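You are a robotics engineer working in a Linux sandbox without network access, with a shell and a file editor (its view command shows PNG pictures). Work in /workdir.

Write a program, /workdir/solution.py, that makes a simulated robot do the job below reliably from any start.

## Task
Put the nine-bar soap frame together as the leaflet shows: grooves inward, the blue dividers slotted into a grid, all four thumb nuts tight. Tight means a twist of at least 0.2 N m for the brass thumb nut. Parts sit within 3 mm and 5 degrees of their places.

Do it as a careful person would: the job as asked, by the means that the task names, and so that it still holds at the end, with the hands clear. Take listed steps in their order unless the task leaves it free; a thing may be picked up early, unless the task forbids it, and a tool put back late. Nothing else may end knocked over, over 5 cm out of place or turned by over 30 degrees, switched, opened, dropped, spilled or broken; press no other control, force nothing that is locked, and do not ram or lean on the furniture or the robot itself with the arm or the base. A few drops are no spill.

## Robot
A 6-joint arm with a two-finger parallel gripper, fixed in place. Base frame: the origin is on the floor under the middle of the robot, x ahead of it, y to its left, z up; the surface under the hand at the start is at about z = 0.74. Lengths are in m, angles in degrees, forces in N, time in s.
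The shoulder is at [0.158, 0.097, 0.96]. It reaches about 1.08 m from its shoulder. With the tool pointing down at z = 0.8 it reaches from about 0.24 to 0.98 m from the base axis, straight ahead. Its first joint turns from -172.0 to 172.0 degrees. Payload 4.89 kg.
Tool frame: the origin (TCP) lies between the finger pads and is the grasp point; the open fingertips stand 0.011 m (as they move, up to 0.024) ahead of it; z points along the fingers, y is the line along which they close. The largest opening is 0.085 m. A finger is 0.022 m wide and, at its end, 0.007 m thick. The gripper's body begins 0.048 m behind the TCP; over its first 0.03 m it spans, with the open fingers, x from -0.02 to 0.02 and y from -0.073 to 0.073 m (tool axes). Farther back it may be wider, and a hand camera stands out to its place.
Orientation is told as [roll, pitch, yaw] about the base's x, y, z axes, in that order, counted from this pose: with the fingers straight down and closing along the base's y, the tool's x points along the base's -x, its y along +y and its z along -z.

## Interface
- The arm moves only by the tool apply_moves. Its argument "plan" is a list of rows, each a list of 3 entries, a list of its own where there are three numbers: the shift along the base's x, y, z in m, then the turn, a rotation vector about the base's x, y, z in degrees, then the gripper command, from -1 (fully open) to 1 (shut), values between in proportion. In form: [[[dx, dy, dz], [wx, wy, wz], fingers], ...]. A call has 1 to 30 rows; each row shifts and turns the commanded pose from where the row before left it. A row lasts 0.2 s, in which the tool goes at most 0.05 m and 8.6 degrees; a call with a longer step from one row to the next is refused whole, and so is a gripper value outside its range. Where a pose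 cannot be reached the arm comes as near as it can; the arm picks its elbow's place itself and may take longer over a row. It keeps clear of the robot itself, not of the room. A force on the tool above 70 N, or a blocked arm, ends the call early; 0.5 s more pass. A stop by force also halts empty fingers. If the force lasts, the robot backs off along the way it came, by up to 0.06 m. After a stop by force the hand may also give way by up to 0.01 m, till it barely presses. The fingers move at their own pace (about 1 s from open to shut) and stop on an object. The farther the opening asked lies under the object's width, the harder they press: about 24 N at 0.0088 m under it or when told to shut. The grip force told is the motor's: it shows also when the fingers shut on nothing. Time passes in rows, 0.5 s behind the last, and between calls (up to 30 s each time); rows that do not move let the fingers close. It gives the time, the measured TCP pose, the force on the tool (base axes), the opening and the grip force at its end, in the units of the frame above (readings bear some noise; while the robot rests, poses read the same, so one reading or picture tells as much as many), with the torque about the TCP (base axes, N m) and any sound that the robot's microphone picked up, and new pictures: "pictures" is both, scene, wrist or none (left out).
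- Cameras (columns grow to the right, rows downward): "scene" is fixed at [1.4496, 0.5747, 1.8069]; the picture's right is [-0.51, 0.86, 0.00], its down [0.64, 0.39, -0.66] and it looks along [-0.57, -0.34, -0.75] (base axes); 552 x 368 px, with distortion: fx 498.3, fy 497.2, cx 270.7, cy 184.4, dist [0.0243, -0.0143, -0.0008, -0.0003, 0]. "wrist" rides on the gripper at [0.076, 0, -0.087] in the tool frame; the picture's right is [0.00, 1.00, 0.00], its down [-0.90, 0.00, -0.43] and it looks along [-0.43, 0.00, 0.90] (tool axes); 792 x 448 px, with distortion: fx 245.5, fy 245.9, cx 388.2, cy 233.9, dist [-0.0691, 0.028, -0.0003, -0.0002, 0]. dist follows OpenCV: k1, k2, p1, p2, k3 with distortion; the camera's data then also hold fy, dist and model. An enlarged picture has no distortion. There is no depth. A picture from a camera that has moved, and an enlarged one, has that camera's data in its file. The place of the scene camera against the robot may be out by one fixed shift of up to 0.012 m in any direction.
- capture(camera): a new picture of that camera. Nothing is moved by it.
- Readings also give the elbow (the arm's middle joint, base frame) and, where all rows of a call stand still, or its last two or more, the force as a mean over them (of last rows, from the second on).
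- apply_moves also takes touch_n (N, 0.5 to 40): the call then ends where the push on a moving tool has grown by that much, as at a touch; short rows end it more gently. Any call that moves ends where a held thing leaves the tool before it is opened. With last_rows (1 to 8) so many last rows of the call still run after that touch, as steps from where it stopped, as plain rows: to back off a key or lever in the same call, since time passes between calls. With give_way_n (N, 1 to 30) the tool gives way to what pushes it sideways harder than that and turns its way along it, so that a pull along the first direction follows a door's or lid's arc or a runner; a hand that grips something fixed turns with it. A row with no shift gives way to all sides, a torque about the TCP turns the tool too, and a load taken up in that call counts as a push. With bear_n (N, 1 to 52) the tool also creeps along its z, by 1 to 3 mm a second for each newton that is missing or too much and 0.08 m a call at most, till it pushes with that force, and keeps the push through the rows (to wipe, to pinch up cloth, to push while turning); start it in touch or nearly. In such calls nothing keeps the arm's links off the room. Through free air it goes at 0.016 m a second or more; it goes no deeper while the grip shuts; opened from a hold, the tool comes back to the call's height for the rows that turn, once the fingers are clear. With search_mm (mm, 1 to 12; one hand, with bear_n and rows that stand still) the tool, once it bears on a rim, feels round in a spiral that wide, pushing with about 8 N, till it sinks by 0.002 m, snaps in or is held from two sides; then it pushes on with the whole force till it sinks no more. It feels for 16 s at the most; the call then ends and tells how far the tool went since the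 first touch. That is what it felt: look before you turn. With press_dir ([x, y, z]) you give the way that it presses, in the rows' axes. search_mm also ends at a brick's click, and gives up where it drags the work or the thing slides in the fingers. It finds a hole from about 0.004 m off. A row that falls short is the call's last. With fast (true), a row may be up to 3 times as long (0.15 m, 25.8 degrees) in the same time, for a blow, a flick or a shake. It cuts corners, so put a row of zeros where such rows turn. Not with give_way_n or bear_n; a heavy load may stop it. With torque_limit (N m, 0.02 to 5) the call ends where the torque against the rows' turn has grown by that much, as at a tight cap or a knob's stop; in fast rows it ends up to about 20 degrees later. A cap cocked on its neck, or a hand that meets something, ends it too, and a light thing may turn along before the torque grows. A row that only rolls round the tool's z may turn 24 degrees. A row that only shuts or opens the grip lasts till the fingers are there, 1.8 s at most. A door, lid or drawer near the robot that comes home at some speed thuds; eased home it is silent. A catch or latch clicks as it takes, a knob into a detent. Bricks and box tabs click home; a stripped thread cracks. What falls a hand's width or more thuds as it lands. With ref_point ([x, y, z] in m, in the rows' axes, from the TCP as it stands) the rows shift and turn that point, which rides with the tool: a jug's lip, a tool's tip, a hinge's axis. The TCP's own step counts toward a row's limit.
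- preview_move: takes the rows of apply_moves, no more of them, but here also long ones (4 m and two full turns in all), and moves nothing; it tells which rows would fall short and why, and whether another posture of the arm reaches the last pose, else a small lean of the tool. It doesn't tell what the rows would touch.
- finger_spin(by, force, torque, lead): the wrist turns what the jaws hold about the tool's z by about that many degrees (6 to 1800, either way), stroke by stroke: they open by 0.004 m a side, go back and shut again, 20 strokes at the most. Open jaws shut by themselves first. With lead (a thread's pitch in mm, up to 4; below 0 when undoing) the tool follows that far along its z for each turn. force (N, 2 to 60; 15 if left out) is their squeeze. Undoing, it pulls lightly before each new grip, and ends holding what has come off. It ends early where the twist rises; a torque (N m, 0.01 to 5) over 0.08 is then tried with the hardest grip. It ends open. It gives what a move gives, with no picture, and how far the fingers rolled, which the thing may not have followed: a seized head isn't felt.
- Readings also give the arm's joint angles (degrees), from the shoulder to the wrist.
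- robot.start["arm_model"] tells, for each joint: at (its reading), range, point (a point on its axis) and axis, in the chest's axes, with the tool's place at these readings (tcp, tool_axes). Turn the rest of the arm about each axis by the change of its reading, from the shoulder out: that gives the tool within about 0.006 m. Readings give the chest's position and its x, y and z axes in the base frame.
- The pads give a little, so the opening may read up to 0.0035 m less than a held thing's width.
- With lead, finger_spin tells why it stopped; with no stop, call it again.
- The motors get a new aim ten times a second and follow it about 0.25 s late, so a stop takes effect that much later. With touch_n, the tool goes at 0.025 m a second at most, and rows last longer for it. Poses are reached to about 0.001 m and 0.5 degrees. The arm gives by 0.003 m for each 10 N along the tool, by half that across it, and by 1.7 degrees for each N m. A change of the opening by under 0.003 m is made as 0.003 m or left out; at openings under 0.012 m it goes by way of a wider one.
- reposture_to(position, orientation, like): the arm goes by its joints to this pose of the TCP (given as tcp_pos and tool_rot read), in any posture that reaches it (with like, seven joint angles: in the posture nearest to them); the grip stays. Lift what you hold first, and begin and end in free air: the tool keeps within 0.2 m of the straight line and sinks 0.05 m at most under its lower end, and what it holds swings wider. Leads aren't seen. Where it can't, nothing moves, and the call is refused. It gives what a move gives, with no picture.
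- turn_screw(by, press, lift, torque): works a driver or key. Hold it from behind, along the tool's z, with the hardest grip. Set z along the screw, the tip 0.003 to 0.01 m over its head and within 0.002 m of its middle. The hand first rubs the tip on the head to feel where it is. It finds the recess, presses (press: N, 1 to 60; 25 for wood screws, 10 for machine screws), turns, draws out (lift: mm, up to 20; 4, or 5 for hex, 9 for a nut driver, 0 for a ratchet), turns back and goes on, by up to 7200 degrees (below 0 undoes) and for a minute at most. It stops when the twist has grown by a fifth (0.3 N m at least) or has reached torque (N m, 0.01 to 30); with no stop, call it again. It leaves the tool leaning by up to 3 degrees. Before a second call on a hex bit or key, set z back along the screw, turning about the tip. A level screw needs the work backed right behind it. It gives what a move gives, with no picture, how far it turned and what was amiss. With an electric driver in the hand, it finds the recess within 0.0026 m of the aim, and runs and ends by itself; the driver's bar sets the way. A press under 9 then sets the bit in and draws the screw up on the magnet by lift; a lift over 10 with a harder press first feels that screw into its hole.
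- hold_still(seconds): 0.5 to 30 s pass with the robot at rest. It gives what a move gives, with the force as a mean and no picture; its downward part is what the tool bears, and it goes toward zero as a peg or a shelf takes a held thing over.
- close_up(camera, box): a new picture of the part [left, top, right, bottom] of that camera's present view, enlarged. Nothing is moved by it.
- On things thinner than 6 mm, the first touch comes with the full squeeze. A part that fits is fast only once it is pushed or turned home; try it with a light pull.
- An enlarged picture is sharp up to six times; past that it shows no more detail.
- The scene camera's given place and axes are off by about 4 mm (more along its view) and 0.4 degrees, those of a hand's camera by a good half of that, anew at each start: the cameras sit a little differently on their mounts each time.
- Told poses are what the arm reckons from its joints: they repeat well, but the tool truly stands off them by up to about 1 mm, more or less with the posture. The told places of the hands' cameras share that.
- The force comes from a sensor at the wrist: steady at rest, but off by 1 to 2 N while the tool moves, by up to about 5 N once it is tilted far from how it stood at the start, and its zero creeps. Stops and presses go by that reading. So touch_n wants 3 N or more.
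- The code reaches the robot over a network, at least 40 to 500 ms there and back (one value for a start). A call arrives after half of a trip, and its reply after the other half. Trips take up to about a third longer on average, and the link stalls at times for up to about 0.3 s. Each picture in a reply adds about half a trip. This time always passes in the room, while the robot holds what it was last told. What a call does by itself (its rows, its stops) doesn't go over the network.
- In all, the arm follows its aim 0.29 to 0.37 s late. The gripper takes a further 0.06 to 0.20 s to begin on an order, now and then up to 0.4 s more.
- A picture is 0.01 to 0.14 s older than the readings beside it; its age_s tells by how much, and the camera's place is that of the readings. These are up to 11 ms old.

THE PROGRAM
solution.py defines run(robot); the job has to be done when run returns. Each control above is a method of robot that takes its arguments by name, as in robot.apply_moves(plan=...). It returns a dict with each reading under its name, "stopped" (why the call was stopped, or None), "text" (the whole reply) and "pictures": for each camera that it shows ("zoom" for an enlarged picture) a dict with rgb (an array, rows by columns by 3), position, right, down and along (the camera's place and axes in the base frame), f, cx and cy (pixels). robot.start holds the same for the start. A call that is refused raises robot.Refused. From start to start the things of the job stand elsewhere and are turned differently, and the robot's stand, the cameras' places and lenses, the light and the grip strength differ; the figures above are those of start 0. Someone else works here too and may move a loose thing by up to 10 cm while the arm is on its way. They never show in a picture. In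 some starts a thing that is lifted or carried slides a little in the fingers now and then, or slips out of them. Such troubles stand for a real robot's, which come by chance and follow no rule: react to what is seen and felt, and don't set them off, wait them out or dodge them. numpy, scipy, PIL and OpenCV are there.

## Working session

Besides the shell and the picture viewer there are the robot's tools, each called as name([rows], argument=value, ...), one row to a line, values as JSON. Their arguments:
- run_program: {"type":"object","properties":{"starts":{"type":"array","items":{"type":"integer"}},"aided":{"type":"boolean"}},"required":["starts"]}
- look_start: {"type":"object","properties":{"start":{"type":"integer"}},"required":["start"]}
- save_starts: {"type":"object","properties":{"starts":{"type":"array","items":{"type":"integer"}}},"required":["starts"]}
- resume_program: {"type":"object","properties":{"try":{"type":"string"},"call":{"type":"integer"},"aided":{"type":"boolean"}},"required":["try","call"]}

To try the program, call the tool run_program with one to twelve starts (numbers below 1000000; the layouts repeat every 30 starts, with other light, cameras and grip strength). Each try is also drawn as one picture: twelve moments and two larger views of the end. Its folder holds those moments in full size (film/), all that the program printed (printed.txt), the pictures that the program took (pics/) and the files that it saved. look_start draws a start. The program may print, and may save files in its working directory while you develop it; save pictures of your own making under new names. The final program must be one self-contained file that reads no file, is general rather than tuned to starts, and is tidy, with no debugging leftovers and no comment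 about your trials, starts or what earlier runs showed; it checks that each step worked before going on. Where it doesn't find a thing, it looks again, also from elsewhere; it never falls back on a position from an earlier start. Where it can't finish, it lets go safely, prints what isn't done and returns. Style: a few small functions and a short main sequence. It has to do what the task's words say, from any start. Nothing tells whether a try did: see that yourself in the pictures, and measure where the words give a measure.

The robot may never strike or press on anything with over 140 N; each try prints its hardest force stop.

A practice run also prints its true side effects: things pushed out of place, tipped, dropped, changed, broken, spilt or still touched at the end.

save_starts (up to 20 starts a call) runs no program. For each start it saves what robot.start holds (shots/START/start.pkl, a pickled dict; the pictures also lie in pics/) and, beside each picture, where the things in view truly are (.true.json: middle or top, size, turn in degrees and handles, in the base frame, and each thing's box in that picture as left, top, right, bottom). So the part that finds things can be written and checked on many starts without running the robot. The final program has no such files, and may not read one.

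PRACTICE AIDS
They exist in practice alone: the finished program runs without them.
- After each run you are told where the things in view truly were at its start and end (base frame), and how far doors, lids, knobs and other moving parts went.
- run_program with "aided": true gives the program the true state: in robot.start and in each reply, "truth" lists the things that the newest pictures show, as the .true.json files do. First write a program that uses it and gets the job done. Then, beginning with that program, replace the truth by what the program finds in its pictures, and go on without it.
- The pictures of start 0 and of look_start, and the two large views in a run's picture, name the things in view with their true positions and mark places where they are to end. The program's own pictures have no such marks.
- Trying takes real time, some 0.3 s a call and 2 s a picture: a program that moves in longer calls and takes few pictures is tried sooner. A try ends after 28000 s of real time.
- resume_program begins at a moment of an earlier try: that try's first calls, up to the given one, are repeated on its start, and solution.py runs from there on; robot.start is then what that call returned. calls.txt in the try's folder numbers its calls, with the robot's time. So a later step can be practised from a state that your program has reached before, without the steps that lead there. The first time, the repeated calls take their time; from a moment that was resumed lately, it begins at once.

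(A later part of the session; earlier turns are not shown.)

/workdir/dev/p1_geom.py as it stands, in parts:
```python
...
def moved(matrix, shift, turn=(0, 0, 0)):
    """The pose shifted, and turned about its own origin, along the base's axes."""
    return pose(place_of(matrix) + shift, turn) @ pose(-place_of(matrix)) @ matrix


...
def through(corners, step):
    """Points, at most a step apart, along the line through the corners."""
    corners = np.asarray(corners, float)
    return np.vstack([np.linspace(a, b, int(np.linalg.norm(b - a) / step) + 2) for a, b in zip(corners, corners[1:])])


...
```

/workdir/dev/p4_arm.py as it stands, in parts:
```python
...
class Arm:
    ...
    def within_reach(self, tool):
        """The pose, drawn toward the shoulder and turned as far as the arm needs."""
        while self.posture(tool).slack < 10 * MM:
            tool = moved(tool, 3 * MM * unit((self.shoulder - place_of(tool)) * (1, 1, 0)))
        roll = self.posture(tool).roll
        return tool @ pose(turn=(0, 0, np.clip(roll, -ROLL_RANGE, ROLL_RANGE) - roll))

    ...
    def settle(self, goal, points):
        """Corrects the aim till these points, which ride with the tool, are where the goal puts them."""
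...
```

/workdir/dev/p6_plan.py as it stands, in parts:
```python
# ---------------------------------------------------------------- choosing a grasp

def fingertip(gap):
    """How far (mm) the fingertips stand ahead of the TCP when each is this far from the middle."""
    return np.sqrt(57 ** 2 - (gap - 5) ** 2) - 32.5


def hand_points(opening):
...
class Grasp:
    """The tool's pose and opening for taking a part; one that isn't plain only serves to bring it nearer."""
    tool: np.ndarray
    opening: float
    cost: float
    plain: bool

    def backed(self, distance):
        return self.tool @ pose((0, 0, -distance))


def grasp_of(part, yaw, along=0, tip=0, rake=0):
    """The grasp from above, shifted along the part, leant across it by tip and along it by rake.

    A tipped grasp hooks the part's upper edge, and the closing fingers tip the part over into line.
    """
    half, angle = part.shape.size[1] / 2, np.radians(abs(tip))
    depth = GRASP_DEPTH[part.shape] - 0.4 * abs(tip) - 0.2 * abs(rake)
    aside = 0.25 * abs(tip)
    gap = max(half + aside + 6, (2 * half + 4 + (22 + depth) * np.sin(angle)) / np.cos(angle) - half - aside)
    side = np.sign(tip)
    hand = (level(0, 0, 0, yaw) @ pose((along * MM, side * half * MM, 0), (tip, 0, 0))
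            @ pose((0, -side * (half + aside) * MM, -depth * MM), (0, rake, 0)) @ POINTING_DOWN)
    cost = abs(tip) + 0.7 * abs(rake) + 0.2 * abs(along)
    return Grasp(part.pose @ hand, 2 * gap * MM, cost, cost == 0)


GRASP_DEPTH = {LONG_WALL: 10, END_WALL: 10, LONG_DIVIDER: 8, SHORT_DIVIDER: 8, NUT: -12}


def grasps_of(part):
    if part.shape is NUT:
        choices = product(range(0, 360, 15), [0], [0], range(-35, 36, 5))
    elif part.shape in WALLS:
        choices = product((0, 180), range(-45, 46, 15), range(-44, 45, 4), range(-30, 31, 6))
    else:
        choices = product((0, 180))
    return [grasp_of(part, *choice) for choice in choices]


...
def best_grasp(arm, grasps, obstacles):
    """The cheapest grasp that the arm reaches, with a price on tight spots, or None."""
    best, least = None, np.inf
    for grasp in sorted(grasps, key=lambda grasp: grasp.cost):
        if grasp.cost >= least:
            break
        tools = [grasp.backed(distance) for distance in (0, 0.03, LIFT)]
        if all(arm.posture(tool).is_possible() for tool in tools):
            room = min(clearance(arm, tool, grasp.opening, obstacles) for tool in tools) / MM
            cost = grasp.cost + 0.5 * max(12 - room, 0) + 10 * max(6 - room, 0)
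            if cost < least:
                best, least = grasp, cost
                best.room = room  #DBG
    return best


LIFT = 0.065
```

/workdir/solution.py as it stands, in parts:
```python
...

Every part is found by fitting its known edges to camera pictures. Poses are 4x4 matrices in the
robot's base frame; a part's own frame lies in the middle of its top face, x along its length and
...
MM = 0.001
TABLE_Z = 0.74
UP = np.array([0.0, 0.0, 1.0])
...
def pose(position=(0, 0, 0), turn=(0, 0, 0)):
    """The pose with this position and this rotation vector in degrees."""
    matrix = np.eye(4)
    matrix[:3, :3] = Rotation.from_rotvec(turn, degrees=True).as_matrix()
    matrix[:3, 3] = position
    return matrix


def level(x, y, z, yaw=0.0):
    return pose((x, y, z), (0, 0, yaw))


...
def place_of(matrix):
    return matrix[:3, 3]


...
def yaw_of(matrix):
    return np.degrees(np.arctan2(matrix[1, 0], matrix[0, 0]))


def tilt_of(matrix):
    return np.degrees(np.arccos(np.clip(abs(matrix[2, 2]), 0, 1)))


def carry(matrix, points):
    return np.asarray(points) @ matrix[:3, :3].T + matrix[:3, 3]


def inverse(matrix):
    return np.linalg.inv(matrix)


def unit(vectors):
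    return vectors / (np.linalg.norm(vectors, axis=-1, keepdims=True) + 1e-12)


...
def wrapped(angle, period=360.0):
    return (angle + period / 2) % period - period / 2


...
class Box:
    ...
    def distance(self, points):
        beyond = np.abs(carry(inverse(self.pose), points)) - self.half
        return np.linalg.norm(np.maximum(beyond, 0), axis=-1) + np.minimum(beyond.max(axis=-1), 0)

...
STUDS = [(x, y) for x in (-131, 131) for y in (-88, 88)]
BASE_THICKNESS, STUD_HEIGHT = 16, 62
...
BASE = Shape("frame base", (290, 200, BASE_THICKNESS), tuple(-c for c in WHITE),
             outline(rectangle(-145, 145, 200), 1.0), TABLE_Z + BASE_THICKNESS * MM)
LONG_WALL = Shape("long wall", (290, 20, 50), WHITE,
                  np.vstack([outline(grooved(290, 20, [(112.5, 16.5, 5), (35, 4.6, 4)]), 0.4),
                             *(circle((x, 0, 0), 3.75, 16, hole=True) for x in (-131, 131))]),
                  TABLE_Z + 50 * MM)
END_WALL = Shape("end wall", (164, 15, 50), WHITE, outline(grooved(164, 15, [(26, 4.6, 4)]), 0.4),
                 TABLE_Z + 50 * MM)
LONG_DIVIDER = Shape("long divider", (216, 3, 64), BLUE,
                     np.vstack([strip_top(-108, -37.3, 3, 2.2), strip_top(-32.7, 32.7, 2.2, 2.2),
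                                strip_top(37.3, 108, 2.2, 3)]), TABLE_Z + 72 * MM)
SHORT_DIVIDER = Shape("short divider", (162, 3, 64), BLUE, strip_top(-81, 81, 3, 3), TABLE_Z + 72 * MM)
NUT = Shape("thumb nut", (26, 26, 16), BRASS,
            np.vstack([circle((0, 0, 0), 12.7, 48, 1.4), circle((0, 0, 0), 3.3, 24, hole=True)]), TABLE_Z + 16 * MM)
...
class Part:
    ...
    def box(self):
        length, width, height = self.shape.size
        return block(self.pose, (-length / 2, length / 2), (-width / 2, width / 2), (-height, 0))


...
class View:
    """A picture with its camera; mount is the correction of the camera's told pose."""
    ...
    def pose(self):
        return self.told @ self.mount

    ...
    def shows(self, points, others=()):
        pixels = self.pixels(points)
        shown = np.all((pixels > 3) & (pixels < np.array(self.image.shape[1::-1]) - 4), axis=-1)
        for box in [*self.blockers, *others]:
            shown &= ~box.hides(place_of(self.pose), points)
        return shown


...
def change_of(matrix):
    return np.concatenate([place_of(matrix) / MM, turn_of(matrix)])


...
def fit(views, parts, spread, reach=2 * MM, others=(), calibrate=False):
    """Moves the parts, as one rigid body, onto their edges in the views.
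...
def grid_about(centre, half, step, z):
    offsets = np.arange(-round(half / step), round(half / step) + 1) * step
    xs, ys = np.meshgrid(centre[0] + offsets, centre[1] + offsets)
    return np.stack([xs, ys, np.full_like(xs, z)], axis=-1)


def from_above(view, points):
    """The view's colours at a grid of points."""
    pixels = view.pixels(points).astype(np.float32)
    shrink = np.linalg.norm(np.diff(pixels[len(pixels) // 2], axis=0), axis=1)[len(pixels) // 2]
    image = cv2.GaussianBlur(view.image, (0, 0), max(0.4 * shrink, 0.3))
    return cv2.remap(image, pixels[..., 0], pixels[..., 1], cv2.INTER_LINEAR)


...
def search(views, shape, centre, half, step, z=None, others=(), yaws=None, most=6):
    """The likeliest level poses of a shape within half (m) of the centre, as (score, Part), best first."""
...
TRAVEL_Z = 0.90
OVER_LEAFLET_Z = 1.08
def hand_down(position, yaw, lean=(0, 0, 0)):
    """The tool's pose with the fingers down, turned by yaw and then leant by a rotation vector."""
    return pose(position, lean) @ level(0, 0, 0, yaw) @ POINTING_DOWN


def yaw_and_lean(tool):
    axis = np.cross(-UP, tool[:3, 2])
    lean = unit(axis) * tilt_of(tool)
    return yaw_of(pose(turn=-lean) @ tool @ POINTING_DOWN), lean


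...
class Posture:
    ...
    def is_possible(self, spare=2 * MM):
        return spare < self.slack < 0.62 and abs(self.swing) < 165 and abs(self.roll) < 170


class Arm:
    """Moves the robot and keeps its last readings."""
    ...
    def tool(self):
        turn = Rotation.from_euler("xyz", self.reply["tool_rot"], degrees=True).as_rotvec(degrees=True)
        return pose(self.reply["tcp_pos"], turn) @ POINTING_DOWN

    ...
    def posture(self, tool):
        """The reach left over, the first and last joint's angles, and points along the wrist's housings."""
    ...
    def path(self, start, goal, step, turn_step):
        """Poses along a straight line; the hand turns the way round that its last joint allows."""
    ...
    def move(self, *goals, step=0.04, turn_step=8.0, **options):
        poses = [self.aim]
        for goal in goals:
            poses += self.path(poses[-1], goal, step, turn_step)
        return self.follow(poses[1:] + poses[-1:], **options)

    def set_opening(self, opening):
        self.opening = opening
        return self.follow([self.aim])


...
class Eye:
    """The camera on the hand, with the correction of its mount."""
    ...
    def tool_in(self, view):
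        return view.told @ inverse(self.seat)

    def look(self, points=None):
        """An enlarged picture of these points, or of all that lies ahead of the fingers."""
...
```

```bash
cd /workdir/dev && python3 - <<'EOF'
s=open('p6_plan.py').read()
s=s.replace('''    """The tool's pose and opening for taking a part; one that isn't plain only serves to bring it nearer."""''','''    """The tool's pose and opening for taking a part, and how far it is from a plain grasp."""''').replace("    plain: bool\n","")
s=s.replace('''    cost = abs(tip) + 0.7 * abs(rake) + 0.2 * abs(along)
    return Grasp(part.pose @ hand, 2 * gap * MM, cost, cost == 0)
''','''    note_choice = (yaw, along, tip, rake)  #DBG
    grasp = Grasp(part.pose @ hand, 2 * gap * MM, abs(tip) + 0.7 * abs(rake) + 0.2 * abs(along))  #DBG
    grasp.choice = note_choice  #DBG
    return grasp  #DBG
    return Grasp(part.pose @ hand, 2 * gap * MM, abs(tip) + 0.7 * abs(rake) + 0.2 * abs(along))
''')
s=s.replace("        choices = product((0, 180))\n","        choices = product((0, 180), [-15 if part.shape is LONG_DIVIDER else 0], [0], range(-21, 22, 3))\n")
s=s.replace("GRASP_DEPTH = {LONG_WALL: 10, END_WALL: 10, LONG_DIVIDER: 8, SHORT_DIVIDER: 8, NUT: -12}\n\n\n","").replace("LIFT = 0.065\n\n\n","")
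s=s.replace("choosing a grasp\n\n","choosing a grasp\n\nGRASP_DEPTH = {LONG_WALL: 10, END_WALL: 10, LONG_DIVIDER: 8, SHORT_DIVIDER: 8, NUT: -12}\nLIFT = 0.065\n\n\n")
s=s.replace('''            cost = grasp.cost + 0.5 * max(12 - room, 0) + 10 * max(6 - room, 0)
            if cost < least:
                best, least = grasp, cost
''','''            grasp.cost += 0.5 * max(12 - room, 0) + 10 * max(6 - room, 0)
            if grasp.cost < least:
                best, least = grasp, grasp.cost
''')
open('p6_plan.py','w').write(s)
EOF
cat > p7_bench.py <<'EOF'
# ---------------------------------------------------------------- what lies on the table

ON_TABLE = (5, 5, 0.01, 0.01, 0.01, 3)
ANY_WAY = (2, 2, 3, 1, 2, 1)
MATCH = 0.6


class Trouble(Exception):
    """A step did not work."""


def best_way_round(views, part, others=(), reach=4 * MM):
    """Fits a part that stands on the table; a wall is tried with its grooves to either side."""
    ways = [Part(part.shape, part.pose @ level(0, 0, 0, yaw)) for yaw in ((0, 180) if part.shape in WALLS else (0,))]
    matches = [fit(views, [way], ON_TABLE, reach, others) for way in ways]
    part.pose = ways[np.argmax(matches)].pose
    return max(matches)


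def mottle(view, base):
    """How uneven the picture is where the base's plain dark top would be."""
    shades = from_above(view, carry(base.pose, grid_about((0, 0), 0.08, 0.01, 0))).mean(axis=-1)
    return shades.std() / shades.mean()


def soap_points(views, centre, others):
    """Points on top of the pink soap bars that lie about the kit."""
    top = grid_about(centre, 0.6, 4 * MM, TABLE_Z + SOAP_HEIGHT * MM)
    pink, other = False, False
    for view, points in product(views, (top, top - (SOAP_HEIGHT - 5) * MM * UP)):
        colours, shown = from_above(view, points), view.shows(points, others)
        is_pink = colours @ np.float32(PINK) > 0.07 * colours.sum(axis=-1) + 5
        pink, other = pink | (shown & is_pink & (points is top)), other | (shown & ~is_pink)
    return top[pink & ~other]


def leaflet_points(views, base, others):
    """Points on the face of the leaflet, which leans back from its foot beside the base."""
    found = []
    for side in (0, 180):
        spot = base.pose @ level(0, 0, 0, side) @ pose((0, -0.27, 0))
        found += search(views, LEAFLET, place_of(spot), 0.14, 3 * MM, others=others,
                        yaws=yaw_of(spot) + np.arange(-16, 17), most=1)
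    if not found:
        return np.zeros((0, 3))
    foot = max(found, key=lambda hit: hit[0])[1].pose @ level(0, 0, 0, 180)
    note('leaflet', [round(float(f[0]), 2) for f in found], show(foot @ pose((0, .0965, 0))))  #DBG
    slope = through([(0, 0, 0), LEAFLET_TOP], 8)
    return carry(foot, np.vstack([slope + (x, 0, 0) for x in range(-260, 261, 8)]) * MM)


class Bench:
    """The base, the parts fitted to it, the parts that wait, and what else stands in the way."""

    def __init__(self, robot):
        self.arm = Arm(robot)
        self.eye = Eye(self.arm)
        self.base, self.fitted, self.loose = None, [], []
        self.clutter, self.vacated = np.zeros((0, 3)), []

    @property
    def frame(self):
        return [self.base, *self.fitted]

    def boxes(self, but=None):
        return [part.box() for part in self.frame + self.loose if part is not but]

    def obstacles(self, but=None):
        studs = carry(self.base.pose, [(x * MM, y * MM, z * MM) for x, y in STUDS for z in range(2, STUD_HEIGHT + 1, 3)])
        return cKDTree(np.vstack([self.clutter, studs, *(part.top() for part in self.frame + self.loose if part is not but)]))

    def travel(self, goal):
        """Goes up to a safe height, across, and down to the goal."""
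        arm = self.arm
        height = max(TRAVEL_Z, min(arm.aim[2, 3], goal[2, 3]))
        corners = [arm.within_reach(moved(tool, (height - tool[2, 3]) * UP)) for tool in (arm.aim, goal) if tool[2, 3] < height - MM]
        if stopped := arm.move(*corners, goal):
            raise Trouble(f"the arm was stopped on its way: {stopped}")

    def look_down(self, spot, z, yaw, points=None):
        self.travel(self.arm.within_reach(hand_down((*spot[:2], z), yaw)))
        return self.eye.look(points)

    def frame_points(self):
        return carry(self.base.pose, np.array(list(product((-150, 150), (-105, 105), (0, STUD_HEIGHT)))) * MM)

    def yaws_over_base(self):
        """The hand's yaws across, along and again across the base."""
        swing = self.arm.posture(hand_down(place_of(self.base.pose), 0)).swing
        return swing + wrapped(yaw_of(self.base.pose) - swing, 180) + np.array([90, 0, -90])

    def find_base(self):
        scene = View(self.arm.robot.capture(camera="scene")["pictures"]["scene"])
        guesses = search([scene], BASE, self.arm.shoulder + (0.25, 0, 0), 0.9, 6 * MM)
        for _, self.base in sorted(guesses, key=lambda guess: mottle(scene, guess[1]) - guess[0]):
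            view = self.look_down(place_of(self.base.pose), OVER_LEAFLET_Z, self.yaws_over_base()[0])
            for _, self.base in search([view], BASE, place_of(self.base.pose), 0.13, 3 * MM, most=1):
                if fit([view], [self.base], (5, 5, 5, 0.01, 0.01, 3), 5 * MM) > MATCH:
                    self.base.pose[2, 3] = TABLE_Z + BASE.rest * MM
                    return
        raise Trouble("the frame's base was not found")

    def survey(self):
        """Finds the base, calibrates the hand's camera on it, and finds all the rest."""
        for _ in range(3):
            self.find_base()
            centre, yaws = place_of(self.base.pose), self.yaws_over_base()
            high = [self.look_down(centre, OVER_LEAFLET_Z, yaw) for yaw in yaws]
            low = [self.look_down(centre, TRAVEL_Z, yaw, self.frame_points()) for yaw in yaws[::-1]]
            fit(high + low, [self.base], ON_TABLE, 8 * MM, calibrate=True)
            fit(high + low, [self.base], ON_TABLE, calibrate=True)
            self.eye.mount = low[0].mount
            matches = [fit([view], [Part(BASE, self.base.pose)], [0.1] * 6) for view in low]
            note('calibrated', matches, show(self.base.pose), change_of(self.eye.mount))  #DBG
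            if min(matches) > MATCH:
                break
            self.travel(self.arm.within_reach(hand_down((*centre[:2], OVER_LEAFLET_Z), yaws[0])))
        else:
            raise Trouble("the hand's camera could not be calibrated on the base")
        for shape in KIT:
            self.find_loose(high, shape, place_of(self.base.pose), 0.48)
        self.clutter = np.vstack([soap_points(high, centre, self.boxes()), leaflet_points(high, self.base, self.boxes())])

    def find_loose(self, views, shape, centre, half):
        """Adds the parts of this shape that the views show and that aren't known yet."""
        known = self.frame + self.loose
        missing = len(shape.seats) - sum(part.shape is shape for part in known)
        found = []
        for score, part in search(views, shape, centre, half, 2 * MM, most=14) if missing else ():
            if all(other.box().distance(part.top(10)).min() > 2 * MM for other in known if other is not self.base):
                found.append((score + best_way_round(views, part, self.boxes()), part))
        found.sort(key=lambda hit: -hit[0])
        note('search', shape.name, [(round(float(score), 2), show(part.pose)) for score, part in found[:missing + 1]])  #DBG
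        self.loose += [part for score, part in found[:missing] if score > 1.0]

    def look_for(self, shape):
        """Looks from above the base, and then from all round it, till a loose part of this shape is known."""
        for x, y in [(0, 0), (0.25, 0), (-0.25, 0), (0, 0.2), (0, -0.2)]:
            if any(part.shape is shape for part in self.loose):
                return
            spot = carry(self.base.pose, (x, y, 0))
            views = [self.look_down(spot, OVER_LEAFLET_Z, yaw) for yaw in self.yaws_over_base()[::2]]
            self.find_loose(views, shape, spot, 0.5)
        if not any(part.shape is shape for part in self.loose):
            raise Trouble(f"no {shape.name} was found")

    def relocate(self, part, yaw):
        """Looks at a loose part from close by. Tells whether it still stands where it was."""
        spot = place_of(level(*place_of(part.pose), yaw) @ pose((0.02, 0, 0)))
        z = max(TRAVEL_Z, part.pose[2, 3] + 0.5 * part.shape.size[0] * MM)
        around = carry(part.pose, np.array(list(product((-0.5, 0.5), (-0.5, 0.5), [0]))) * np.add(part.shape.size, 30) * MM)
        before = part.pose
        match = best_way_round([self.look_down(spot, z, yaw, around)], part, self.boxes(but=part))
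        note('relocate', part.shape.name, round(match, 2), show(part.pose), change_of(inverse(before) @ part.pose))  #DBG
        return match > MATCH

    def refit_frame(self, views, others=()):
        """Follows the frame as a whole and then each part in its play. Tells whether it is where it was."""
        others = [*others, *(part.box() for part in self.loose)]
        before = self.base.pose  #DBG
        match = fit(views, self.frame, (3, 3, 0.5, 0.02, 0.02, 1), 3 * MM, others)
        note('frame', round(match, 2), change_of(inverse(before) @ self.base.pose))  #DBG
        for part in self.fitted:
            hiding = [*others, *(other.box() for other in self.frame if other is not part)]
            before = part.pose  #DBG
            fit(views, [part], (0.5, 0.5, 0.05, 0.01, 0.01, 0.2), 1.5 * MM, hiding)
            note('   ', part.shape.name, change_of(inverse(before) @ part.pose)[[0, 1, 5]], change_of(inverse(self.base.pose @ part.seat) @ part.pose)[[0, 1, 2, 5]])  #DBG
        return match > 0.4

    def seat_pose(self, shape, seat):
        """Where a part belongs: its ends follow the grooves of the walls as these really stand."""
        place = self.base.pose @ seat
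        guides = [part for part in self.fitted if part.shape is (END_WALL if shape is LONG_DIVIDER else LONG_WALL)]
        if shape in (LONG_WALL, NUT):
            return place
        ends = []
        for end in carry(place, [(side * shape.size[0] * MM / 2, 0, 0) for side in (-1, 1)]):
            guide = min(guides, key=lambda part: part.box().distance(end))
            ends.append(carry(guide.pose @ inverse(self.base.pose @ guide.seat), end))
        x, y, _ = ends[1] - ends[0]
        return level(*np.mean(ends, axis=0)[:2], place[2, 3], np.degrees(np.arctan2(y, x)))


EOF
cat > p8_job.py <<'EOF'
# ---------------------------------------------------------------- handling the parts

def corners_of(part):
    length, width, height = part.shape.size
    return np.array([(side * length / 2, 0, -height) for side in (-1, 1)]) * MM


def descend(arm, distance, step, touch):
    """Lowers the tool straight down till it has gone this far or touches. Returns how far it went."""
    start = arm.tool[2, 3]
    stopped = arm.move(moved(arm.aim, -distance * UP), step=step, touch_n=touch)
    note('  descend %.1f of %.1f' % ((start - arm.tool[2, 3]) / MM, distance / MM), stopped, arm.reply['ft_force'], arm.reply['wrist_torque'])  #DBG
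    return start - arm.tool[2, 3]


def holds(arm, part):
    return -4 < arm.width / MM - part.shape.size[1] < 2.5 and arm.width > 1 * MM


def measure_grip(bench, part, grip, spread):
    """Fits the held part to the hand's picture. Returns its pose in the tool's frame."""
    arm = bench.arm
    if not holds(arm, part):
        raise Trouble(f"the {part.shape.name} is no longer in the hand")
    part.pose = arm.tool @ grip
    ahead = [point for point in part.top(6) if (inverse(arm.tool) @ (*point, 1))[0] > 0]
    view = bench.eye.look(np.array(ahead))
    match = fit([view], [part], spread, max(spread[0], 2) * MM)
    found = inverse(bench.eye.tool_in(view)) @ part.pose
    note('grip', round(match, 2), change_of(inverse(grip) @ found), 'now', place_of(found) / MM, 'width %.1f' % (arm.width / MM))  #DBG
    return found


def aligned(grip, shape):
    """The pose in the tool's frame that shut fingers give a part: centred, and flat between the pads."""
    if shape is NUT:
        up = unit(grip[:3, 2] * (1, 0, 1))
        along = unit(np.cross((0, -1, 0), up))
    else:
        along = unit(grip[:3, 0] * (1, 0, 1))
        up = np.cross(along, (0, np.sign(grip[1, 1]), 0))
    matrix = pose(place_of(grip) * (1, 0, 1))
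    matrix[:3, :3] = np.column_stack([along, np.cross(up, along), up])
    return matrix


def take(bench, part, grasp):
    """Grasps and lifts a loose part. Returns its pose in the tool's frame."""
    arm = bench.arm
    note('take', part.shape.name, grasp.choice, 'room %.0f cost %.0f' % (grasp.room, grasp.cost))  #DBG
    arm.opening = grasp.opening
    bench.travel(grasp.backed(LIFT))
    arm.settle(grasp.backed(0.045), np.zeros((1, 3)))
    if arm.move(arm.aim @ pose((0, 0, 0.045)), step=4 * MM, touch_n=6):
        arm.move(grasp.backed(LIFT))
        raise Trouble(f"the fingers met something on their way to the {part.shape.name}")
    arm.set_opening(0)
    grip = aligned(inverse(arm.tool) @ part.pose, part.shape)
    note('  closed', arm.width, arm.reply['gripper_force'], arm.reply['ft_force'], arm.reply['wrist_torque'])  #DBG
    if not holds(arm, part):
        arm.set_opening(grasp.opening)
        arm.move(grasp.backed(LIFT))
        raise Trouble(f"the fingers missed the {part.shape.name}")
    bench.loose.remove(part)
    arm.move(grasp.backed(LIFT), step=0.01)
    note('  lifted', arm.width, arm.reply['ft_force'], arm.reply['wrist_torque'])  #DBG
    return measure_grip(bench, part, grip, (3, 1, 5, 0.3, 3, 0.5))


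def let_go(bench, part):
    arm = bench.arm
    arm.set_opening((part.shape.size[1] + 11) * MM)
    arm.move(moved(arm.aim, 0.04 * UP), step=0.01)


def insert(bench, part, grip, seat):
    """Lowers the held part into its seat."""
    arm, shape = bench.arm, part.shape
    hover = (shape.entry + 5) * MM
    bench.travel(moved(bench.seat_pose(shape, seat), (hover + 0.015) * UP) @ inverse(grip))
    for attempt in range(4):
        grip = measure_grip(bench, part, grip, (2, 0.5, 2, 0.1, 1, 0.3))
        bench.refit_frame([bench.eye.look(bench.frame_points())], [part.box()])
        place = bench.seat_pose(shape, seat)
        arm.settle(moved(place, hover * UP) @ inverse(grip), carry(grip, corners_of(part)))
        note('  hover', arm.reply['ft_force'], arm.reply['wrist_torque'])  #DBG
        gone = descend(arm, 9 * MM, 1 * MM, 4)
        if gone > 7.5 * MM:
            gone += descend(arm, hover - gone - 5 * MM, 2.5 * MM, 8)
            gone += descend(arm, hover - gone + 1 * MM, 1 * MM, 5)
        part.pose = arm.tool @ grip
        if gone > hover - 2 * MM:
            return
        arm.move(moved(place, (hover + 0.005) * UP) @ inverse(grip), step=0.005)
    raise Trouble(f"the {shape.name} does not go into its place")


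def check_seat(bench, part):
    """Looks at a fitted part from both sides. Returns how far it is off its seat, in mm and degrees."""
    place, yaw = bench.base.pose @ part.seat, yaw_and_lean(bench.arm.aim)[0]
    views = [bench.look_down(carry(place, (0, side, 0)), 0.94, yaw, bench.frame_points()) for side in (-0.04, 0.04)]
    match = fit(views, [part], ANY_WAY, 4 * MM, bench.boxes(but=part))
    bench.refit_frame(views)
    off = change_of(inverse(bench.base.pose @ part.seat) @ part.pose)
    note('check', part.shape.name, round(match, 2), off)  #DBG
    return off


def free_seats(bench, shape):
    return [seat for seat in shape.seats if not any(part.seat is seat for part in bench.fitted)]


def ways_to_seat(bench, shape, grip):
    """The free seats at which the arm can hold a part so gripped, each with the grip as it applies."""
    turns = (0,) if shape in WALLS else (0, 180) if shape in DIVIDERS else range(0, 360, 15)
    ways = []
    for seat, turn in product(free_seats(bench, shape), turns):
        turned = grip @ level(0, 0, 0, turn)
        postures = [bench.arm.posture(moved(bench.base.pose @ seat, rise * UP) @ inverse(turned))
                    for rise in (0, (shape.entry + 20) * MM)]
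        if all(posture.is_possible() for posture in postures):
            ways.append((abs(postures[0].roll), seat, turned))
    return [way[1:] for way in sorted(ways, key=lambda way: way[0])]


def plan(bench, part):
    grasps = grasps_of(part)
    for grasp in grasps:
        grip = aligned(inverse(grasp.tool) @ part.pose, part.shape)
        if grasp.cost < 12 and not ways_to_seat(bench, part.shape, grip):
            grasp.cost += 12
    return best_grasp(bench.arm, grasps, bench.obstacles(but=part))


def pick(bench, shape):
    """Takes the loose part of this shape that is easiest to get at."""
    for _ in range(5):
        bench.look_for(shape)
        plans = [(grasp, part) for part in bench.loose if part.shape is shape and (grasp := plan(bench, part))]
        if not plans:
            raise Trouble(f"the {shape.name} is out of reach")
        grasp, part = min(plans, key=lambda plan: plan[0].cost)
        bench.arm.opening = grasp.opening
        if bench.relocate(part, yaw_and_lean(grasp.tool)[0]) and (grasp := plan(bench, part)):
            return part, take(bench, part, grasp)
        bench.loose.remove(part)
    raise Trouble(f"the {shape.name} is never where it was seen")


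def is_plain(shape, grip):
    x, _, z = place_of(grip) / MM
    return shape in DIVIDERS or (abs(x) < 20 and abs(z + GRASP_DEPTH[shape]) < 6 and tilt_of(grip) < 2.5)


def set_down(bench, part, grip):
    """Stands an awkwardly held part where it is easy to take: a wall on the base, a nut where one lay."""
    arm, shape = bench.arm, part.shape
    if shape is NUT:
        spots = [spot @ level(0, 0, 0, yaw) for spot in bench.vacated for yaw in range(0, 360, 30)]
    else:
        spots = [bench.base.pose @ level(0, 0, shape.size[2] * MM, yaw) for yaw in (20, -20, 160, -160)]
    obstacles = bench.obstacles()
    opening = (shape.size[1] + 11) * MM
    choice = best_grasp(arm, [Grasp(spot @ inverse(grip), opening, 0.01 * abs(arm.posture(spot @ inverse(grip)).roll)) for spot in spots], obstacles)
    if choice is None:
        raise Trouble(f"there is no room to set the {shape.name} down")
    bench.travel(moved(choice.tool, 0.012 * UP))
    descend(arm, 0.024, 1 * MM, 4)
    part.pose = choice.tool @ grip
    let_go(bench, part)
    bench.loose.append(part)


def screw_down(bench, nut):
    arm = bench.arm
    for _ in range(6):
        arm.reply = arm.robot.finger_spin(by=1800, force=15, torque=0.35, lead=1.0)
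        arm.aim = arm.tool
        note('spin', arm.reply['text'])  #DBG
        if arm.reply["stopped"]:
            break


def install(bench, shape):
    for _ in range(4):
        part, grip = pick(bench, shape)
        if is_plain(shape, grip) and (ways := ways_to_seat(bench, shape, grip)):
            break
        set_down(bench, part, grip)
    else:
        raise Trouble(f"no good grip on the {shape.name}")
    seat, grip = ways[0]
    insert(bench, part, grip, seat)
    if shape is NUT:
        screw_down(bench, part)
    let_go(bench, part)
    part.seat = seat
    bench.fitted.append(part)
    check_seat(bench, part)


def run(robot):
    bench = Bench(robot)
    bench.arm.opening = 0.03
    bench.arm.move(moved(bench.arm.aim, max(OVER_LEAFLET_Z - bench.arm.aim[2, 3], 0) * UP))
    try:
        bench.survey()
        for shape in KIT:
            for _ in shape.seats:
                install(bench, shape)
    except Trouble as trouble:
        print("Not done:", trouble)
EOF
cat > x_log.py <<'EOF'
np.set_printoptions(precision=2, suppress=True, linewidth=200, legacy='1.25')
_log = open('log.txt', 'w'); _calls = open('replies.txt', 'w'); _n = [0]
def note(*a): print('[%d]' % _n[0], *a, file=_log, flush=True)
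def show(T): return '%s yaw %.2f' % (np.round(place_of(T) * 1000, 1), yaw_of(T))
class _Logged:
    def __init__(self, robot): self._r = robot; self.start = robot.start; self.Refused = robot.Refused
    def __getattr__(self, name):
        def call(**k):
            r = getattr(self._r, name)(**k); _n[0] += 1
            print('[%d]' % _n[0], name, {a: b for a, b in k.items() if a != 'plan'}, len(k.get('plan', ())), r['text'].replace('\n', ' | '), file=_calls, flush=True)
            return r
        return call
_run = run
def run(robot): _run(_Logged(robot))
EOF
cat > build.py <<'EOF'
import glob,sys,os
d=os.path.dirname(os.path.abspath(__file__))
src=''.join(open(f).read() for f in sorted(glob.glob(d+'/p[0-9]*.py'))).rstrip('\n')+'\n'
if len(sys.argv)==1: src=''.join(l for l in src.splitlines(True) if '#DBG' not in l)
for extra in sys.argv[1:]: src+='\n\n'+open(os.path.join(d,extra)).read()
compile(src,'solution.py','exec')
open(d+'/../solution.py','w').write(src); print(len(src.splitlines()),'lines')
EOF
python3 build.py x_log.py
```

```text
1095 lines
```

run_program(starts=[19])

```text
start 19: the program ran to its end; ended at 203 s after 119 calls; force stops 0; side effects: bm long0 is still touched; picture: runs/009_start19/film.png
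truly, at the start (base frame, m): frame base middle [0.646, 0.278, 0.779], turned -45.0 degrees; long wall middle [0.518, 0.419, 0.765], turned -138.0 degrees; end wall middle [0.627, 0.571, 0.765], turned 129.0 degrees; long divider strip middle [0.754, 0.08, 0.78], turned 48.0 degrees; short divider strip middle [0.804, 0.035, 0.78], turned 48.0 degrees; long wall middle [0.451, 0.439, 0.765], turned -131.0 degrees; end wall middle [0.755, 0.402, 0.765], turned 112.0 degrees; long divider strip middle [0.779, 0.057, 0.78], turned 48.0 degrees; short divider strip middle [0.829, 0.013, 0.78], turned 48.0 degrees; brass thumb nut middle [0.426, 0.558, 0.748], turned 115.0 degrees; brass thumb nut middle [0.465, 0.27, 0.748], turned 160.0 degrees; brass thumb nut middle [0.586, 0.127, 0.748], turned -153.0 degrees; brass thumb nut middle [0.639, 0.056, 0.748], turned -47.0 degrees
truly, at the end (base frame, m): frame base middle [0.652, 0.276, 0.796], turned -45.0 degrees; long wall middle [0.71, 0.337, 0.856], turned 135.0 degrees; end wall middle [0.627, 0.571, 0.765], turned 129.0 degrees; long divider strip middle [0.754, 0.08, 0.78], turned 48.0 degrees; short divider strip middle [0.804, 0.035, 0.78], turned 48.0 degrees; long wall middle [0.591, 0.213, 0.789], turned -45.0 degrees; end wall middle [0.755, 0.402, 0.765], turned 112.0 degrees; long divider strip middle [0.779, 0.057, 0.78], turned 48.0 degrees; short divider strip middle [0.829, 0.013, 0.78], turned 48.0 degrees; brass thumb nut middle [0.465, 0.27, 0.748], turned 160.0 degrees; brass thumb nut middle [0.586, 0.127, 0.748], turned -153.0 degrees; brass thumb nut middle [0.639, 0.056, 0.748], turned -47.0 degrees; leaflet middle [0.836, 0.595, 0.873], turned -40.0 degrees; divider holder middle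 [0.792, 0.046, 0.752], turned -42.0 degrees
Not done: the long wall does not go into its place
```

```bash
cd /workdir/runs/009_start19; ls; cut -c1-260 log.txt
```

```text
calls.txt
film
film.png
log.txt
pics
printed.txt
replies.txt
solution.py
[16] calibrated [0.9696969696969697, 0.9041095890410958, 0.9696969696969697] [646.7 276.7 756. ] yaw 134.84 [-1.19 -0.37 -2.25 -0.11  0.11 -0.03]
[16] search long wall [(1.46, '[452.1 438.  790. ] yaw -130.67'), (1.32, '[519.1 418.6 790. ] yaw -138.53'), (0.72, '[339.6 728.2 790. ] yaw 135.08')]
[16] search end wall [(1.78, '[756.5 399.8 790. ] yaw 111.54'), (1.56, '[628.9 568.8 790. ] yaw 128.90'), (0.91, '[196.5 660.  790. ] yaw 44.36')]
[16] search long divider [(1.72, '[754.4  78.1 812. ] yaw 48.10'), (1.57, '[779.7  55.3 812. ] yaw 48.09'), (1.17, '[810.9  -8.5 812. ] yaw 48.13')]
[16] search short divider [(1.7, '[803.3  34.2 812. ] yaw 48.11'), (1.66, '[828.6  11.3 812. ] yaw 48.12'), (1.18, '[982.9 504.8 812. ] yaw 139.44')]
[16] search thumb nut [(1.88, '[639.3  54.7 756. ] yaw -0.00'), (1.82, '[466.2 269.8 756. ] yaw 0.00'), (1.81, '[586.9 126.5 756. ] yaw 0.00'), (1.8, '[428.4 556.6 756. ] yaw -0.00'), (1.67, '[873.9 658.8 756. ] yaw -0.00')]
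[16] leaflet [0.69, 0.84] [341.8 156.3 740. ] yaw 134.84
[18] relocate long wall 0.93 [451.8 437.8 790. ] yaw -130.87 [ 0.28 -0.12  0.   -0.   -0.   -0.19]
[18] take long wall (0, 0, 0, 0) room 12 cost 0
[28] settle 7 [-0.48 -0.67  0.6 ]
[30]   closed 0.0199 41.5 [0.1, 0.0, 0.6] [0.12, -0.05, 0.05]
[31]   lifted 0.0199 [0.2, -0.3, -2.2] [0.07, 0.02, -0.01]
[32] grip 1.0 [ 0.07 -0.58 -0.41  0.01  0.03 -0.17] now [-0.7  -0.58 -9.49] width 19.9
[34] grip 1.0 [ 0.11 -0.08 -0.37  0.04  0.28 -0.03] now [-0.81 -0.66 -9.12] width 19.9
[35] frame 0.98 [-0.38  0.36 -0.01  0.    0.    0.08]
[44] settle 7 [ 0.67 -0.05 -0.94 -0.35 -1.08  0.69]
[44]   hover [-0.3, -0.3, -2.0] [0.07, -0.04, -0.01]
[45]   descend 9.0 of 9.0 None [-0.4, -0.1, -2.0] [0.03, -0.06, -0.03]
[46]   descend 53.3 of 53.0 None [-0.1, -0.4, -2.0] [0.04, -0.01, 0.01]
[47]   descend 5.4 of 5.7 None [-0.6, 0.1, -2.6] [-0.01, -0.06, -0.02]
[53] frame 0.87 [ 0.04 -0.02 -0.12  0.    0.    0.01]
[53]     long wall [ 0.02 -0.02 -0.01] [ 0.46  0.33 -0.67  0.2 ]
[53] check long wall 0.75 [ 0.46  0.33 -0.67  0.25 -0.08  0.2 ]
[55] relocate long wall 0.93 [519.  418.4 790. ] yaw -138.48 [ 0.31  0.09  0.   -0.   -0.    0.06]
[55] take long wall (0, 0, 0, 0) room 50 cost 0
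[65] settle 7 [ 0.17  0.36 -0.7 ]
[67]   closed 0.0199 41.8 [0.0, -0.2, 1.4] [-0.2, 0.29, 0.06]
[68]   lifted 0.0199 [-0.4, -0.2, -3.1] [0.03, -0.06, -0.01]
[69] grip 1.0 [-0.06 -0.64 -0.54  0.01  0.11 -0.06] now [-0.39 -0.64 -8.76] width 19.9
[72] grip 1.0 [-0.01 -0.09 -0.27 -0.06  0.12 -0.1 ] now [-0.38 -0.73 -8.48] width 19.9
[73] frame 0.84 [ 0.91  0.14  0.75  0.   -0.    0.13]
[73]     long wall [ 0.03 -0.04  0.05] [ 0.49  0.29 -0.66  0.25]
[82] settle 7 [-0.29 -1.31  0.49  0.38 -0.63  1.16]
[82]   hover [-0.1, -0.5, -2.5] [0.09, -0.03, -0.02]
[83]   descend 7.3 of 9.0 None [-0.4, 0.3, 0.7] [0.28, 0.2, -0.03]
[85] grip 1.0 [-0.01  0.04 -0.02 -0.07  0.09  0.02] now [-0.36 -0.69 -8.47] width 19.9
[86] frame 0.84 [ 0.09 -0.24  0.1   0.   -0.   -0.04]
[86]     long wall [ 0.13 -0.    0.02] [ 0.62  0.29 -0.66  0.27]
[95] settle 7 [-0.58  0.27 -0.05  0.31  1.17  1.12]
[95]   hover [-0.4, -0.3, -2.0] [0.05, -0.07, 0.01]
[96]   descend 7.6 of 9.0 None [0.1, -1.1, 0.1] [0.28, 0.14, 0.02]
[97]   descend 9.2 of 54.4 stopped in row 7: the force on the tool changed by as much as was asked; the commanded pose now lies on the row's line, as far along as the tool got [-0.5, 0.3, -1.4] [-0.1, -0.2, 0.04]
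[98]   descend 7.4 of 51.2 stopped in row 10: the force on the tool changed by as much as was asked; the commanded pose now lies on the row's line, as far along as the tool got [-0.4, 0.7, -1.6] [-0.1, -0.15, -0.04]
[100] grip 1.0 [-1.64  0.42 -2.11 -0.08 -1.92 -0.03] now [ 1.28 -0.27 -6.36] width 19.9
[101] frame 0.38 [-1.72  1.11  0.08  0.   -0.    0.54]
[101]     long wall [-0.02 -0.    0.  ] [ 0.6   0.29 -0.66  0.28]
[110] settle 7 [-0.37 -0.37 -0.26  0.62  0.66  0.82]
[110]   hover [0.5, -0.3, -13.1] [0.88, -0.58, 0.01]
[111]   descend 7.5 of 9.0 None [2.5, -1.0, -8.6] [0.74, -0.22, 0.18]
[113] grip 1.0 [-0.23  0.13  0.94 -0.05 -0.9   0.04] now [ 1.54 -0.14 -7.29] width 19.9
[114] frame 0.03 [-2.16 -1.18  0.17  0.    0.   -0.42]
[114]     long wall [ 0.11 -0.06 -0.06] [ 0.71  0.23 -0.65  0.22]
[117] settle 2 [-0.13  0.08 -0.24 -0.04  0.17 -0.17]
[117]   hover [-1.0, -0.5, -10.8] [0.83, -0.3, 0.03]
[118]   descend 3.8 of 9.0 stopped in row 9: the force on the tool changed by as much as was asked; the commanded pose now lies on the row's line, as far along as the tool got [0.7, -0.6, -9.7] [0.81, -0.23, 0.07]
```

View /workdir/runs/009_start19/film.png

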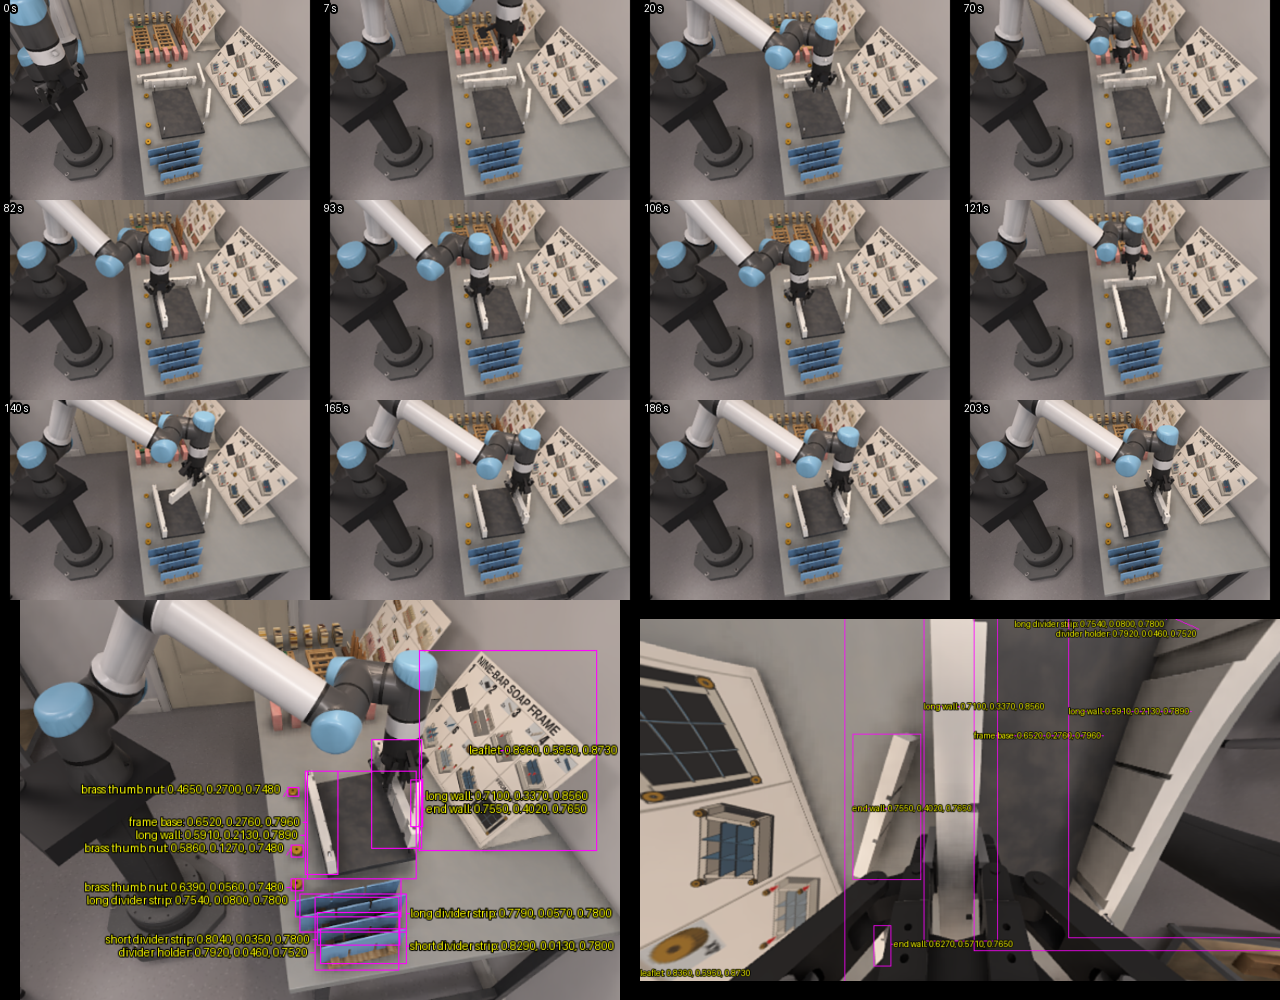

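```bash
cd /workdir/runs/009_start19; sed -n '74p;83p' replies.txt | cut -c1-900; head -3 calls.txt | cut -c1-600;  sed -n '75,77p' calls.txt | cut -c1-400; python3 - <<'EOF'
import re
for l in open('replies.txt'):
    n=int(l[1:l.index(']')])
    if 36<=n<=47 or 74<=n<=98:
        g=lambda k:(re.search(k+r': (\[[^\]]*\])',l) or [0,''])[1]
        print(n,g('tcp_pos'),g('tool_rot'),g('joint angles'))
EOF
```

```text
[74] apply_moves {} 2 time_s: 144.5 | tcp_pos: [0.7081, 0.3381, 0.8645] | tool_rot: [0.0, 0.2, 135.4] | ft_force: [-0.1, -0.3, -1.8] | wrist_torque: [0.05, -0.03, 0.0] | grip_width: 0.0199 | gripper_force: 41.7 | joint angles: [17.1, 39.6, 0.0, 77.9, 117.5, 90.2, -118.3] | elbow: [0.317, 0.0861, 1.2878] | joints allow a turn about the tool's z of: [290.0, -50.0] | chest position: [0.0002, -0.0, 0.9601] | chest axes: [[1.0, 0.0, -0.0001], [0.0, 1.0, 0.0], [0.0001, 0.0, 1.0]]
[83] apply_moves {'touch_n': 4} 11 time_s: 156.5 | tcp_pos: [0.7078, 0.3386, 0.857] | tool_rot: [0.1, -0.4, 135.3] | ft_force: [-0.4, 0.3, 0.7] | wrist_torque: [0.28, 0.2, -0.03] | grip_width: 0.0199 | gripper_force: 41.2 | joint angles: [16.9, 40.1, 0.0, 78.1, 117.9, 89.7, -118.4] | elbow: [0.32, 0.086, 1.2848] | joints allow a turn about the tool's z of: [290.0, -50.0] | chest position: [0.0001, -0.0, 0.9601] | chest axes: [[1.0, 0.0, 0.0], [0.0, 1.0, 0.0], [0.0, 0.0, 1.0]]
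1 1.1 s apply_moves
2 1.2 s capture
3 5.4 s apply_moves
75 145.7 s apply_moves
76 146.8 s apply_moves
77 147.9 s apply_moves
36 [0.5841, 0.2153, 0.864] [0.0, -0.1, -45.1] [8.7, 20.6, 0.0, 109.3, 130.1, 90.1, 53.8]
37 [0.5841, 0.2154, 0.8643] [-0.1, -0.6, -44.6] [8.9, 20.6, 0.0, 109.4, 130.3, 90.5, 53.5]
38 [0.5848, 0.2144, 0.8634] [0.0, -0.1, -45.1] [8.6, 20.7, 0.0, 109.3, 130.1, 90.0, 53.7]
39 [0.5841, 0.2152, 0.8639] [0.0, -0.6, -44.6] [8.9, 20.6, 0.0, 109.4, 130.4, 90.5, 53.5]
40 [0.5841, 0.2151, 0.8641] [0.0, -0.1, -45.1] [8.7, 20.6, 0.0, 109.3, 130.0, 90.0, 53.8]
41 [0.5842, 0.2152, 0.8643] [0.0, -0.6, -44.6] [8.9, 20.6, 0.0, 109.4, 130.3, 90.5, 53.5]
42 [0.5843, 0.2151, 0.8635] [-0.5, 0.0, -45.1] [8.8, 20.9, 0.0, 108.9, 129.4, 90.2, 53.9]
43 [0.5849, 0.2145, 0.8637] [0.0, -0.6, -45.1] [8.8, 20.7, 0.0, 109.4, 130.4, 90.5, 53.9]
44 [0.5842, 0.2154, 0.864] [0.1, 0.0, -44.6] [8.7, 20.7, 0.0, 109.3, 130.0, 90.0, 53.3]
45 [0.5838, 0.215, 0.855] [0.0, -0.1, -44.6] [8.6, 21.5, 0.0, 109.8, 131.4, 90.0, 53.3]
46 [0.5842, 0.2149, 0.8017] [0.0, -0.1, -44.7] [8.6, 26.9, 0.0, 112.0, 138.9, 90.0, 53.3]
47 [0.5841, 0.2151, 0.7963] [0.0, -0.1, -44.7] [8.6, 27.5, 0.0, 112.1, 139.7, 90.0, 53.3]
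74 [0.7081, 0.3381, 0.8645] [0.0, 0.2, 135.4] [17.1, 39.6, 0.0, 77.9, 117.5, 90.2, -118.3]
75 [0.7075, 0.3388, 0.866] [0.0, -0.3, 134.9] [17.0, 39.5, 0.0, 77.8, 117.2, 89.7, -117.9]
76 [0.7084, 0.3381, 0.8651] [0.1, 0.2, 135.4] [17.1, 39.6, 0.0, 77.8, 117.4, 90.2, -118.3]
77 [0.7084, 0.3381, 0.8652] [0.1, 0.2, 135.4] [17.1, 39.6, 0.0, 77.8, 117.4, 90.2, -118.3]
78 [0.7067, 0.3383, 0.8651] [0.1, 0.2, 134.9] [17.1, 39.4, 0.0, 78.1, 117.5, 90.2, -117.8]
79 [0.7082, 0.3383, 0.8645] [0.0, -0.3, 135.4] [16.9, 39.6, 0.0, 77.7, 117.2, 89.7, -118.5]
80 [0.7082, 0.3385, 0.8648] [0.1, 0.2, 135.4] [17.1, 39.6, 0.0, 77.8, 117.4, 90.3, -118.3]
81 [0.7075, 0.3377, 0.8662] [0.2, 0.2, 134.9] [17.1, 39.4, 0.0, 77.9, 117.3, 90.2, -117.8]
82 [0.7078, 0.3394, 0.8643] [0.2, 0.2, 135.4] [17.2, 39.7, 0.0, 77.7, 117.3, 90.3, -118.2]
83 [0.7078, 0.3386, 0.857] [0.1, -0.4, 135.3] [16.9, 40.1, 0.0, 78.1, 117.9, 89.7, -118.4]
84 [0.7076, 0.338, 0.8699] [0.2, 0.2, 135.4] [17.1, 39.2, 0.0, 77.6, 116.8, 90.3, -118.3]
85   
86   
87 [0.7079, 0.3379, 0.8648] [0.2, 0.2, 135.4] [17.1, 39.6, 0.0, 77.9, 117.4, 90.2, -118.3]
88 [0.7082, 0.3394, 0.8653] [0.1, -0.3, 134.9] [17.0, 39.7, 0.0, 77.5, 117.0, 89.8, -117.9]
89 [0.7079, 0.338, 0.8653] [0.1, -0.3, 134.9] [16.9, 39.6, 0.0, 77.7, 117.1, 89.8, -118.0]
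90 [0.7079, 0.3381, 0.8654] [0.2, 0.2, 135.4] [17.1, 39.6, 0.0, 77.8, 117.2, 90.3, -118.3]
91 [0.7082, 0.3395, 0.8653] [0.2, 0.2, 135.4] [17.2, 39.7, 0.0, 77.6, 117.1, 90.3, -118.2]
92 [0.708, 0.338, 0.8653] [0.1, -0.3, 134.9] [16.9, 39.6, 0.0, 77.6, 117.0, 89.8, -117.9]
93 [0.708, 0.338, 0.8651] [0.2, 0.2, 135.4] [17.1, 39.6, 0.0, 77.7, 117.2, 90.3, -118.3]
94 [0.7074, 0.339, 0.8654] [0.2, -0.3, 134.9] [17.0, 39.6, 0.0, 77.6, 116.9, 89.8, -117.9]
95 [0.7081, 0.338, 0.8647] [0.3, 0.2, 135.4] [17.1, 39.7, 0.0, 77.7, 117.2, 90.3, -118.3]
96 [0.7085, 0.3385, 0.8571] [0.2, -0.3, 135.4] [17.0, 40.3, 0.0, 77.8, 117.7, 89.8, -118.4]
97 [0.7082, 0.3379, 0.8479] [0.2, -0.6, 135.4] [16.8, 40.8, 0.0, 78.3, 118.7, 89.6, -118.6]
98 [0.7084, 0.3394, 0.8405] [-0.1, 0.5, 135.1] [17.2, 41.2, 0.0, 79.2, 120.7, 90.4, -117.9]
```

```bash
cd /workdir/dev && cat > x_q.py <<'EOF'
def run(robot):
    robot=_Logged(robot); arm=Arm(robot)
    def rd(tag): note(tag, np.array(arm.reply['tcp_pos'])*1000, arm.reply['tool_rot'], arm.reply['joint angles'], arm.reply['time_s'])
    def rows(r): arm.reply=robot.apply_moves(plan=[[list(map(float,a)),list(map(float,b)),-1] for a,b in r])
    arm.move(moved(arm.aim,(0,0,.05))); arm.move(hand_down((.62,.2,1.0),30)); rd('at')
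    for i in range(12): rows([((.0002,0,0),(0,0,0))]); rd('x+.2')
    for i in range(12): rows([((0,0,0),(0,0,.1))]); rd('yaw+.1')
    for i in range(7): rows([((0,0,0),(.1,0,0))]); rd('roll+.1')
    rows([((0,.0033,0),(0,0,0))]); rd('y+3.3')
    rows([((0,0,-.0034),(0,0,0))]); rd('z-3.4')
    rows([((0,0,0),(0,0,2.3))]); rd('yaw+2.3')
    for p,o in [((.6203,.2007,1.0),(0,0,30.2)),((.6206,.2004,1.0),(0,0,30.3)),((.6204,.2002,1.0002),(0.1,0.2,30.4)),((.6304,.2002,1.0002),(0,0,35.15))]:
        try: arm.reply=robot.reposture_to(position=list(p),orientation=list(o),like=arm.reply['joint angles']); rd(f'repost {p} {o}')
        except robot.Refused as e: note('refused',e)
        rows([((0,0,0),(0,0,0))]*2); rd('  still')
        rows([((0,0,-.002),(0,0,0))]*10); rd('  down20')
EOF
python3 build.py x_log.py x_q.py
```

```text
1113 lines
```

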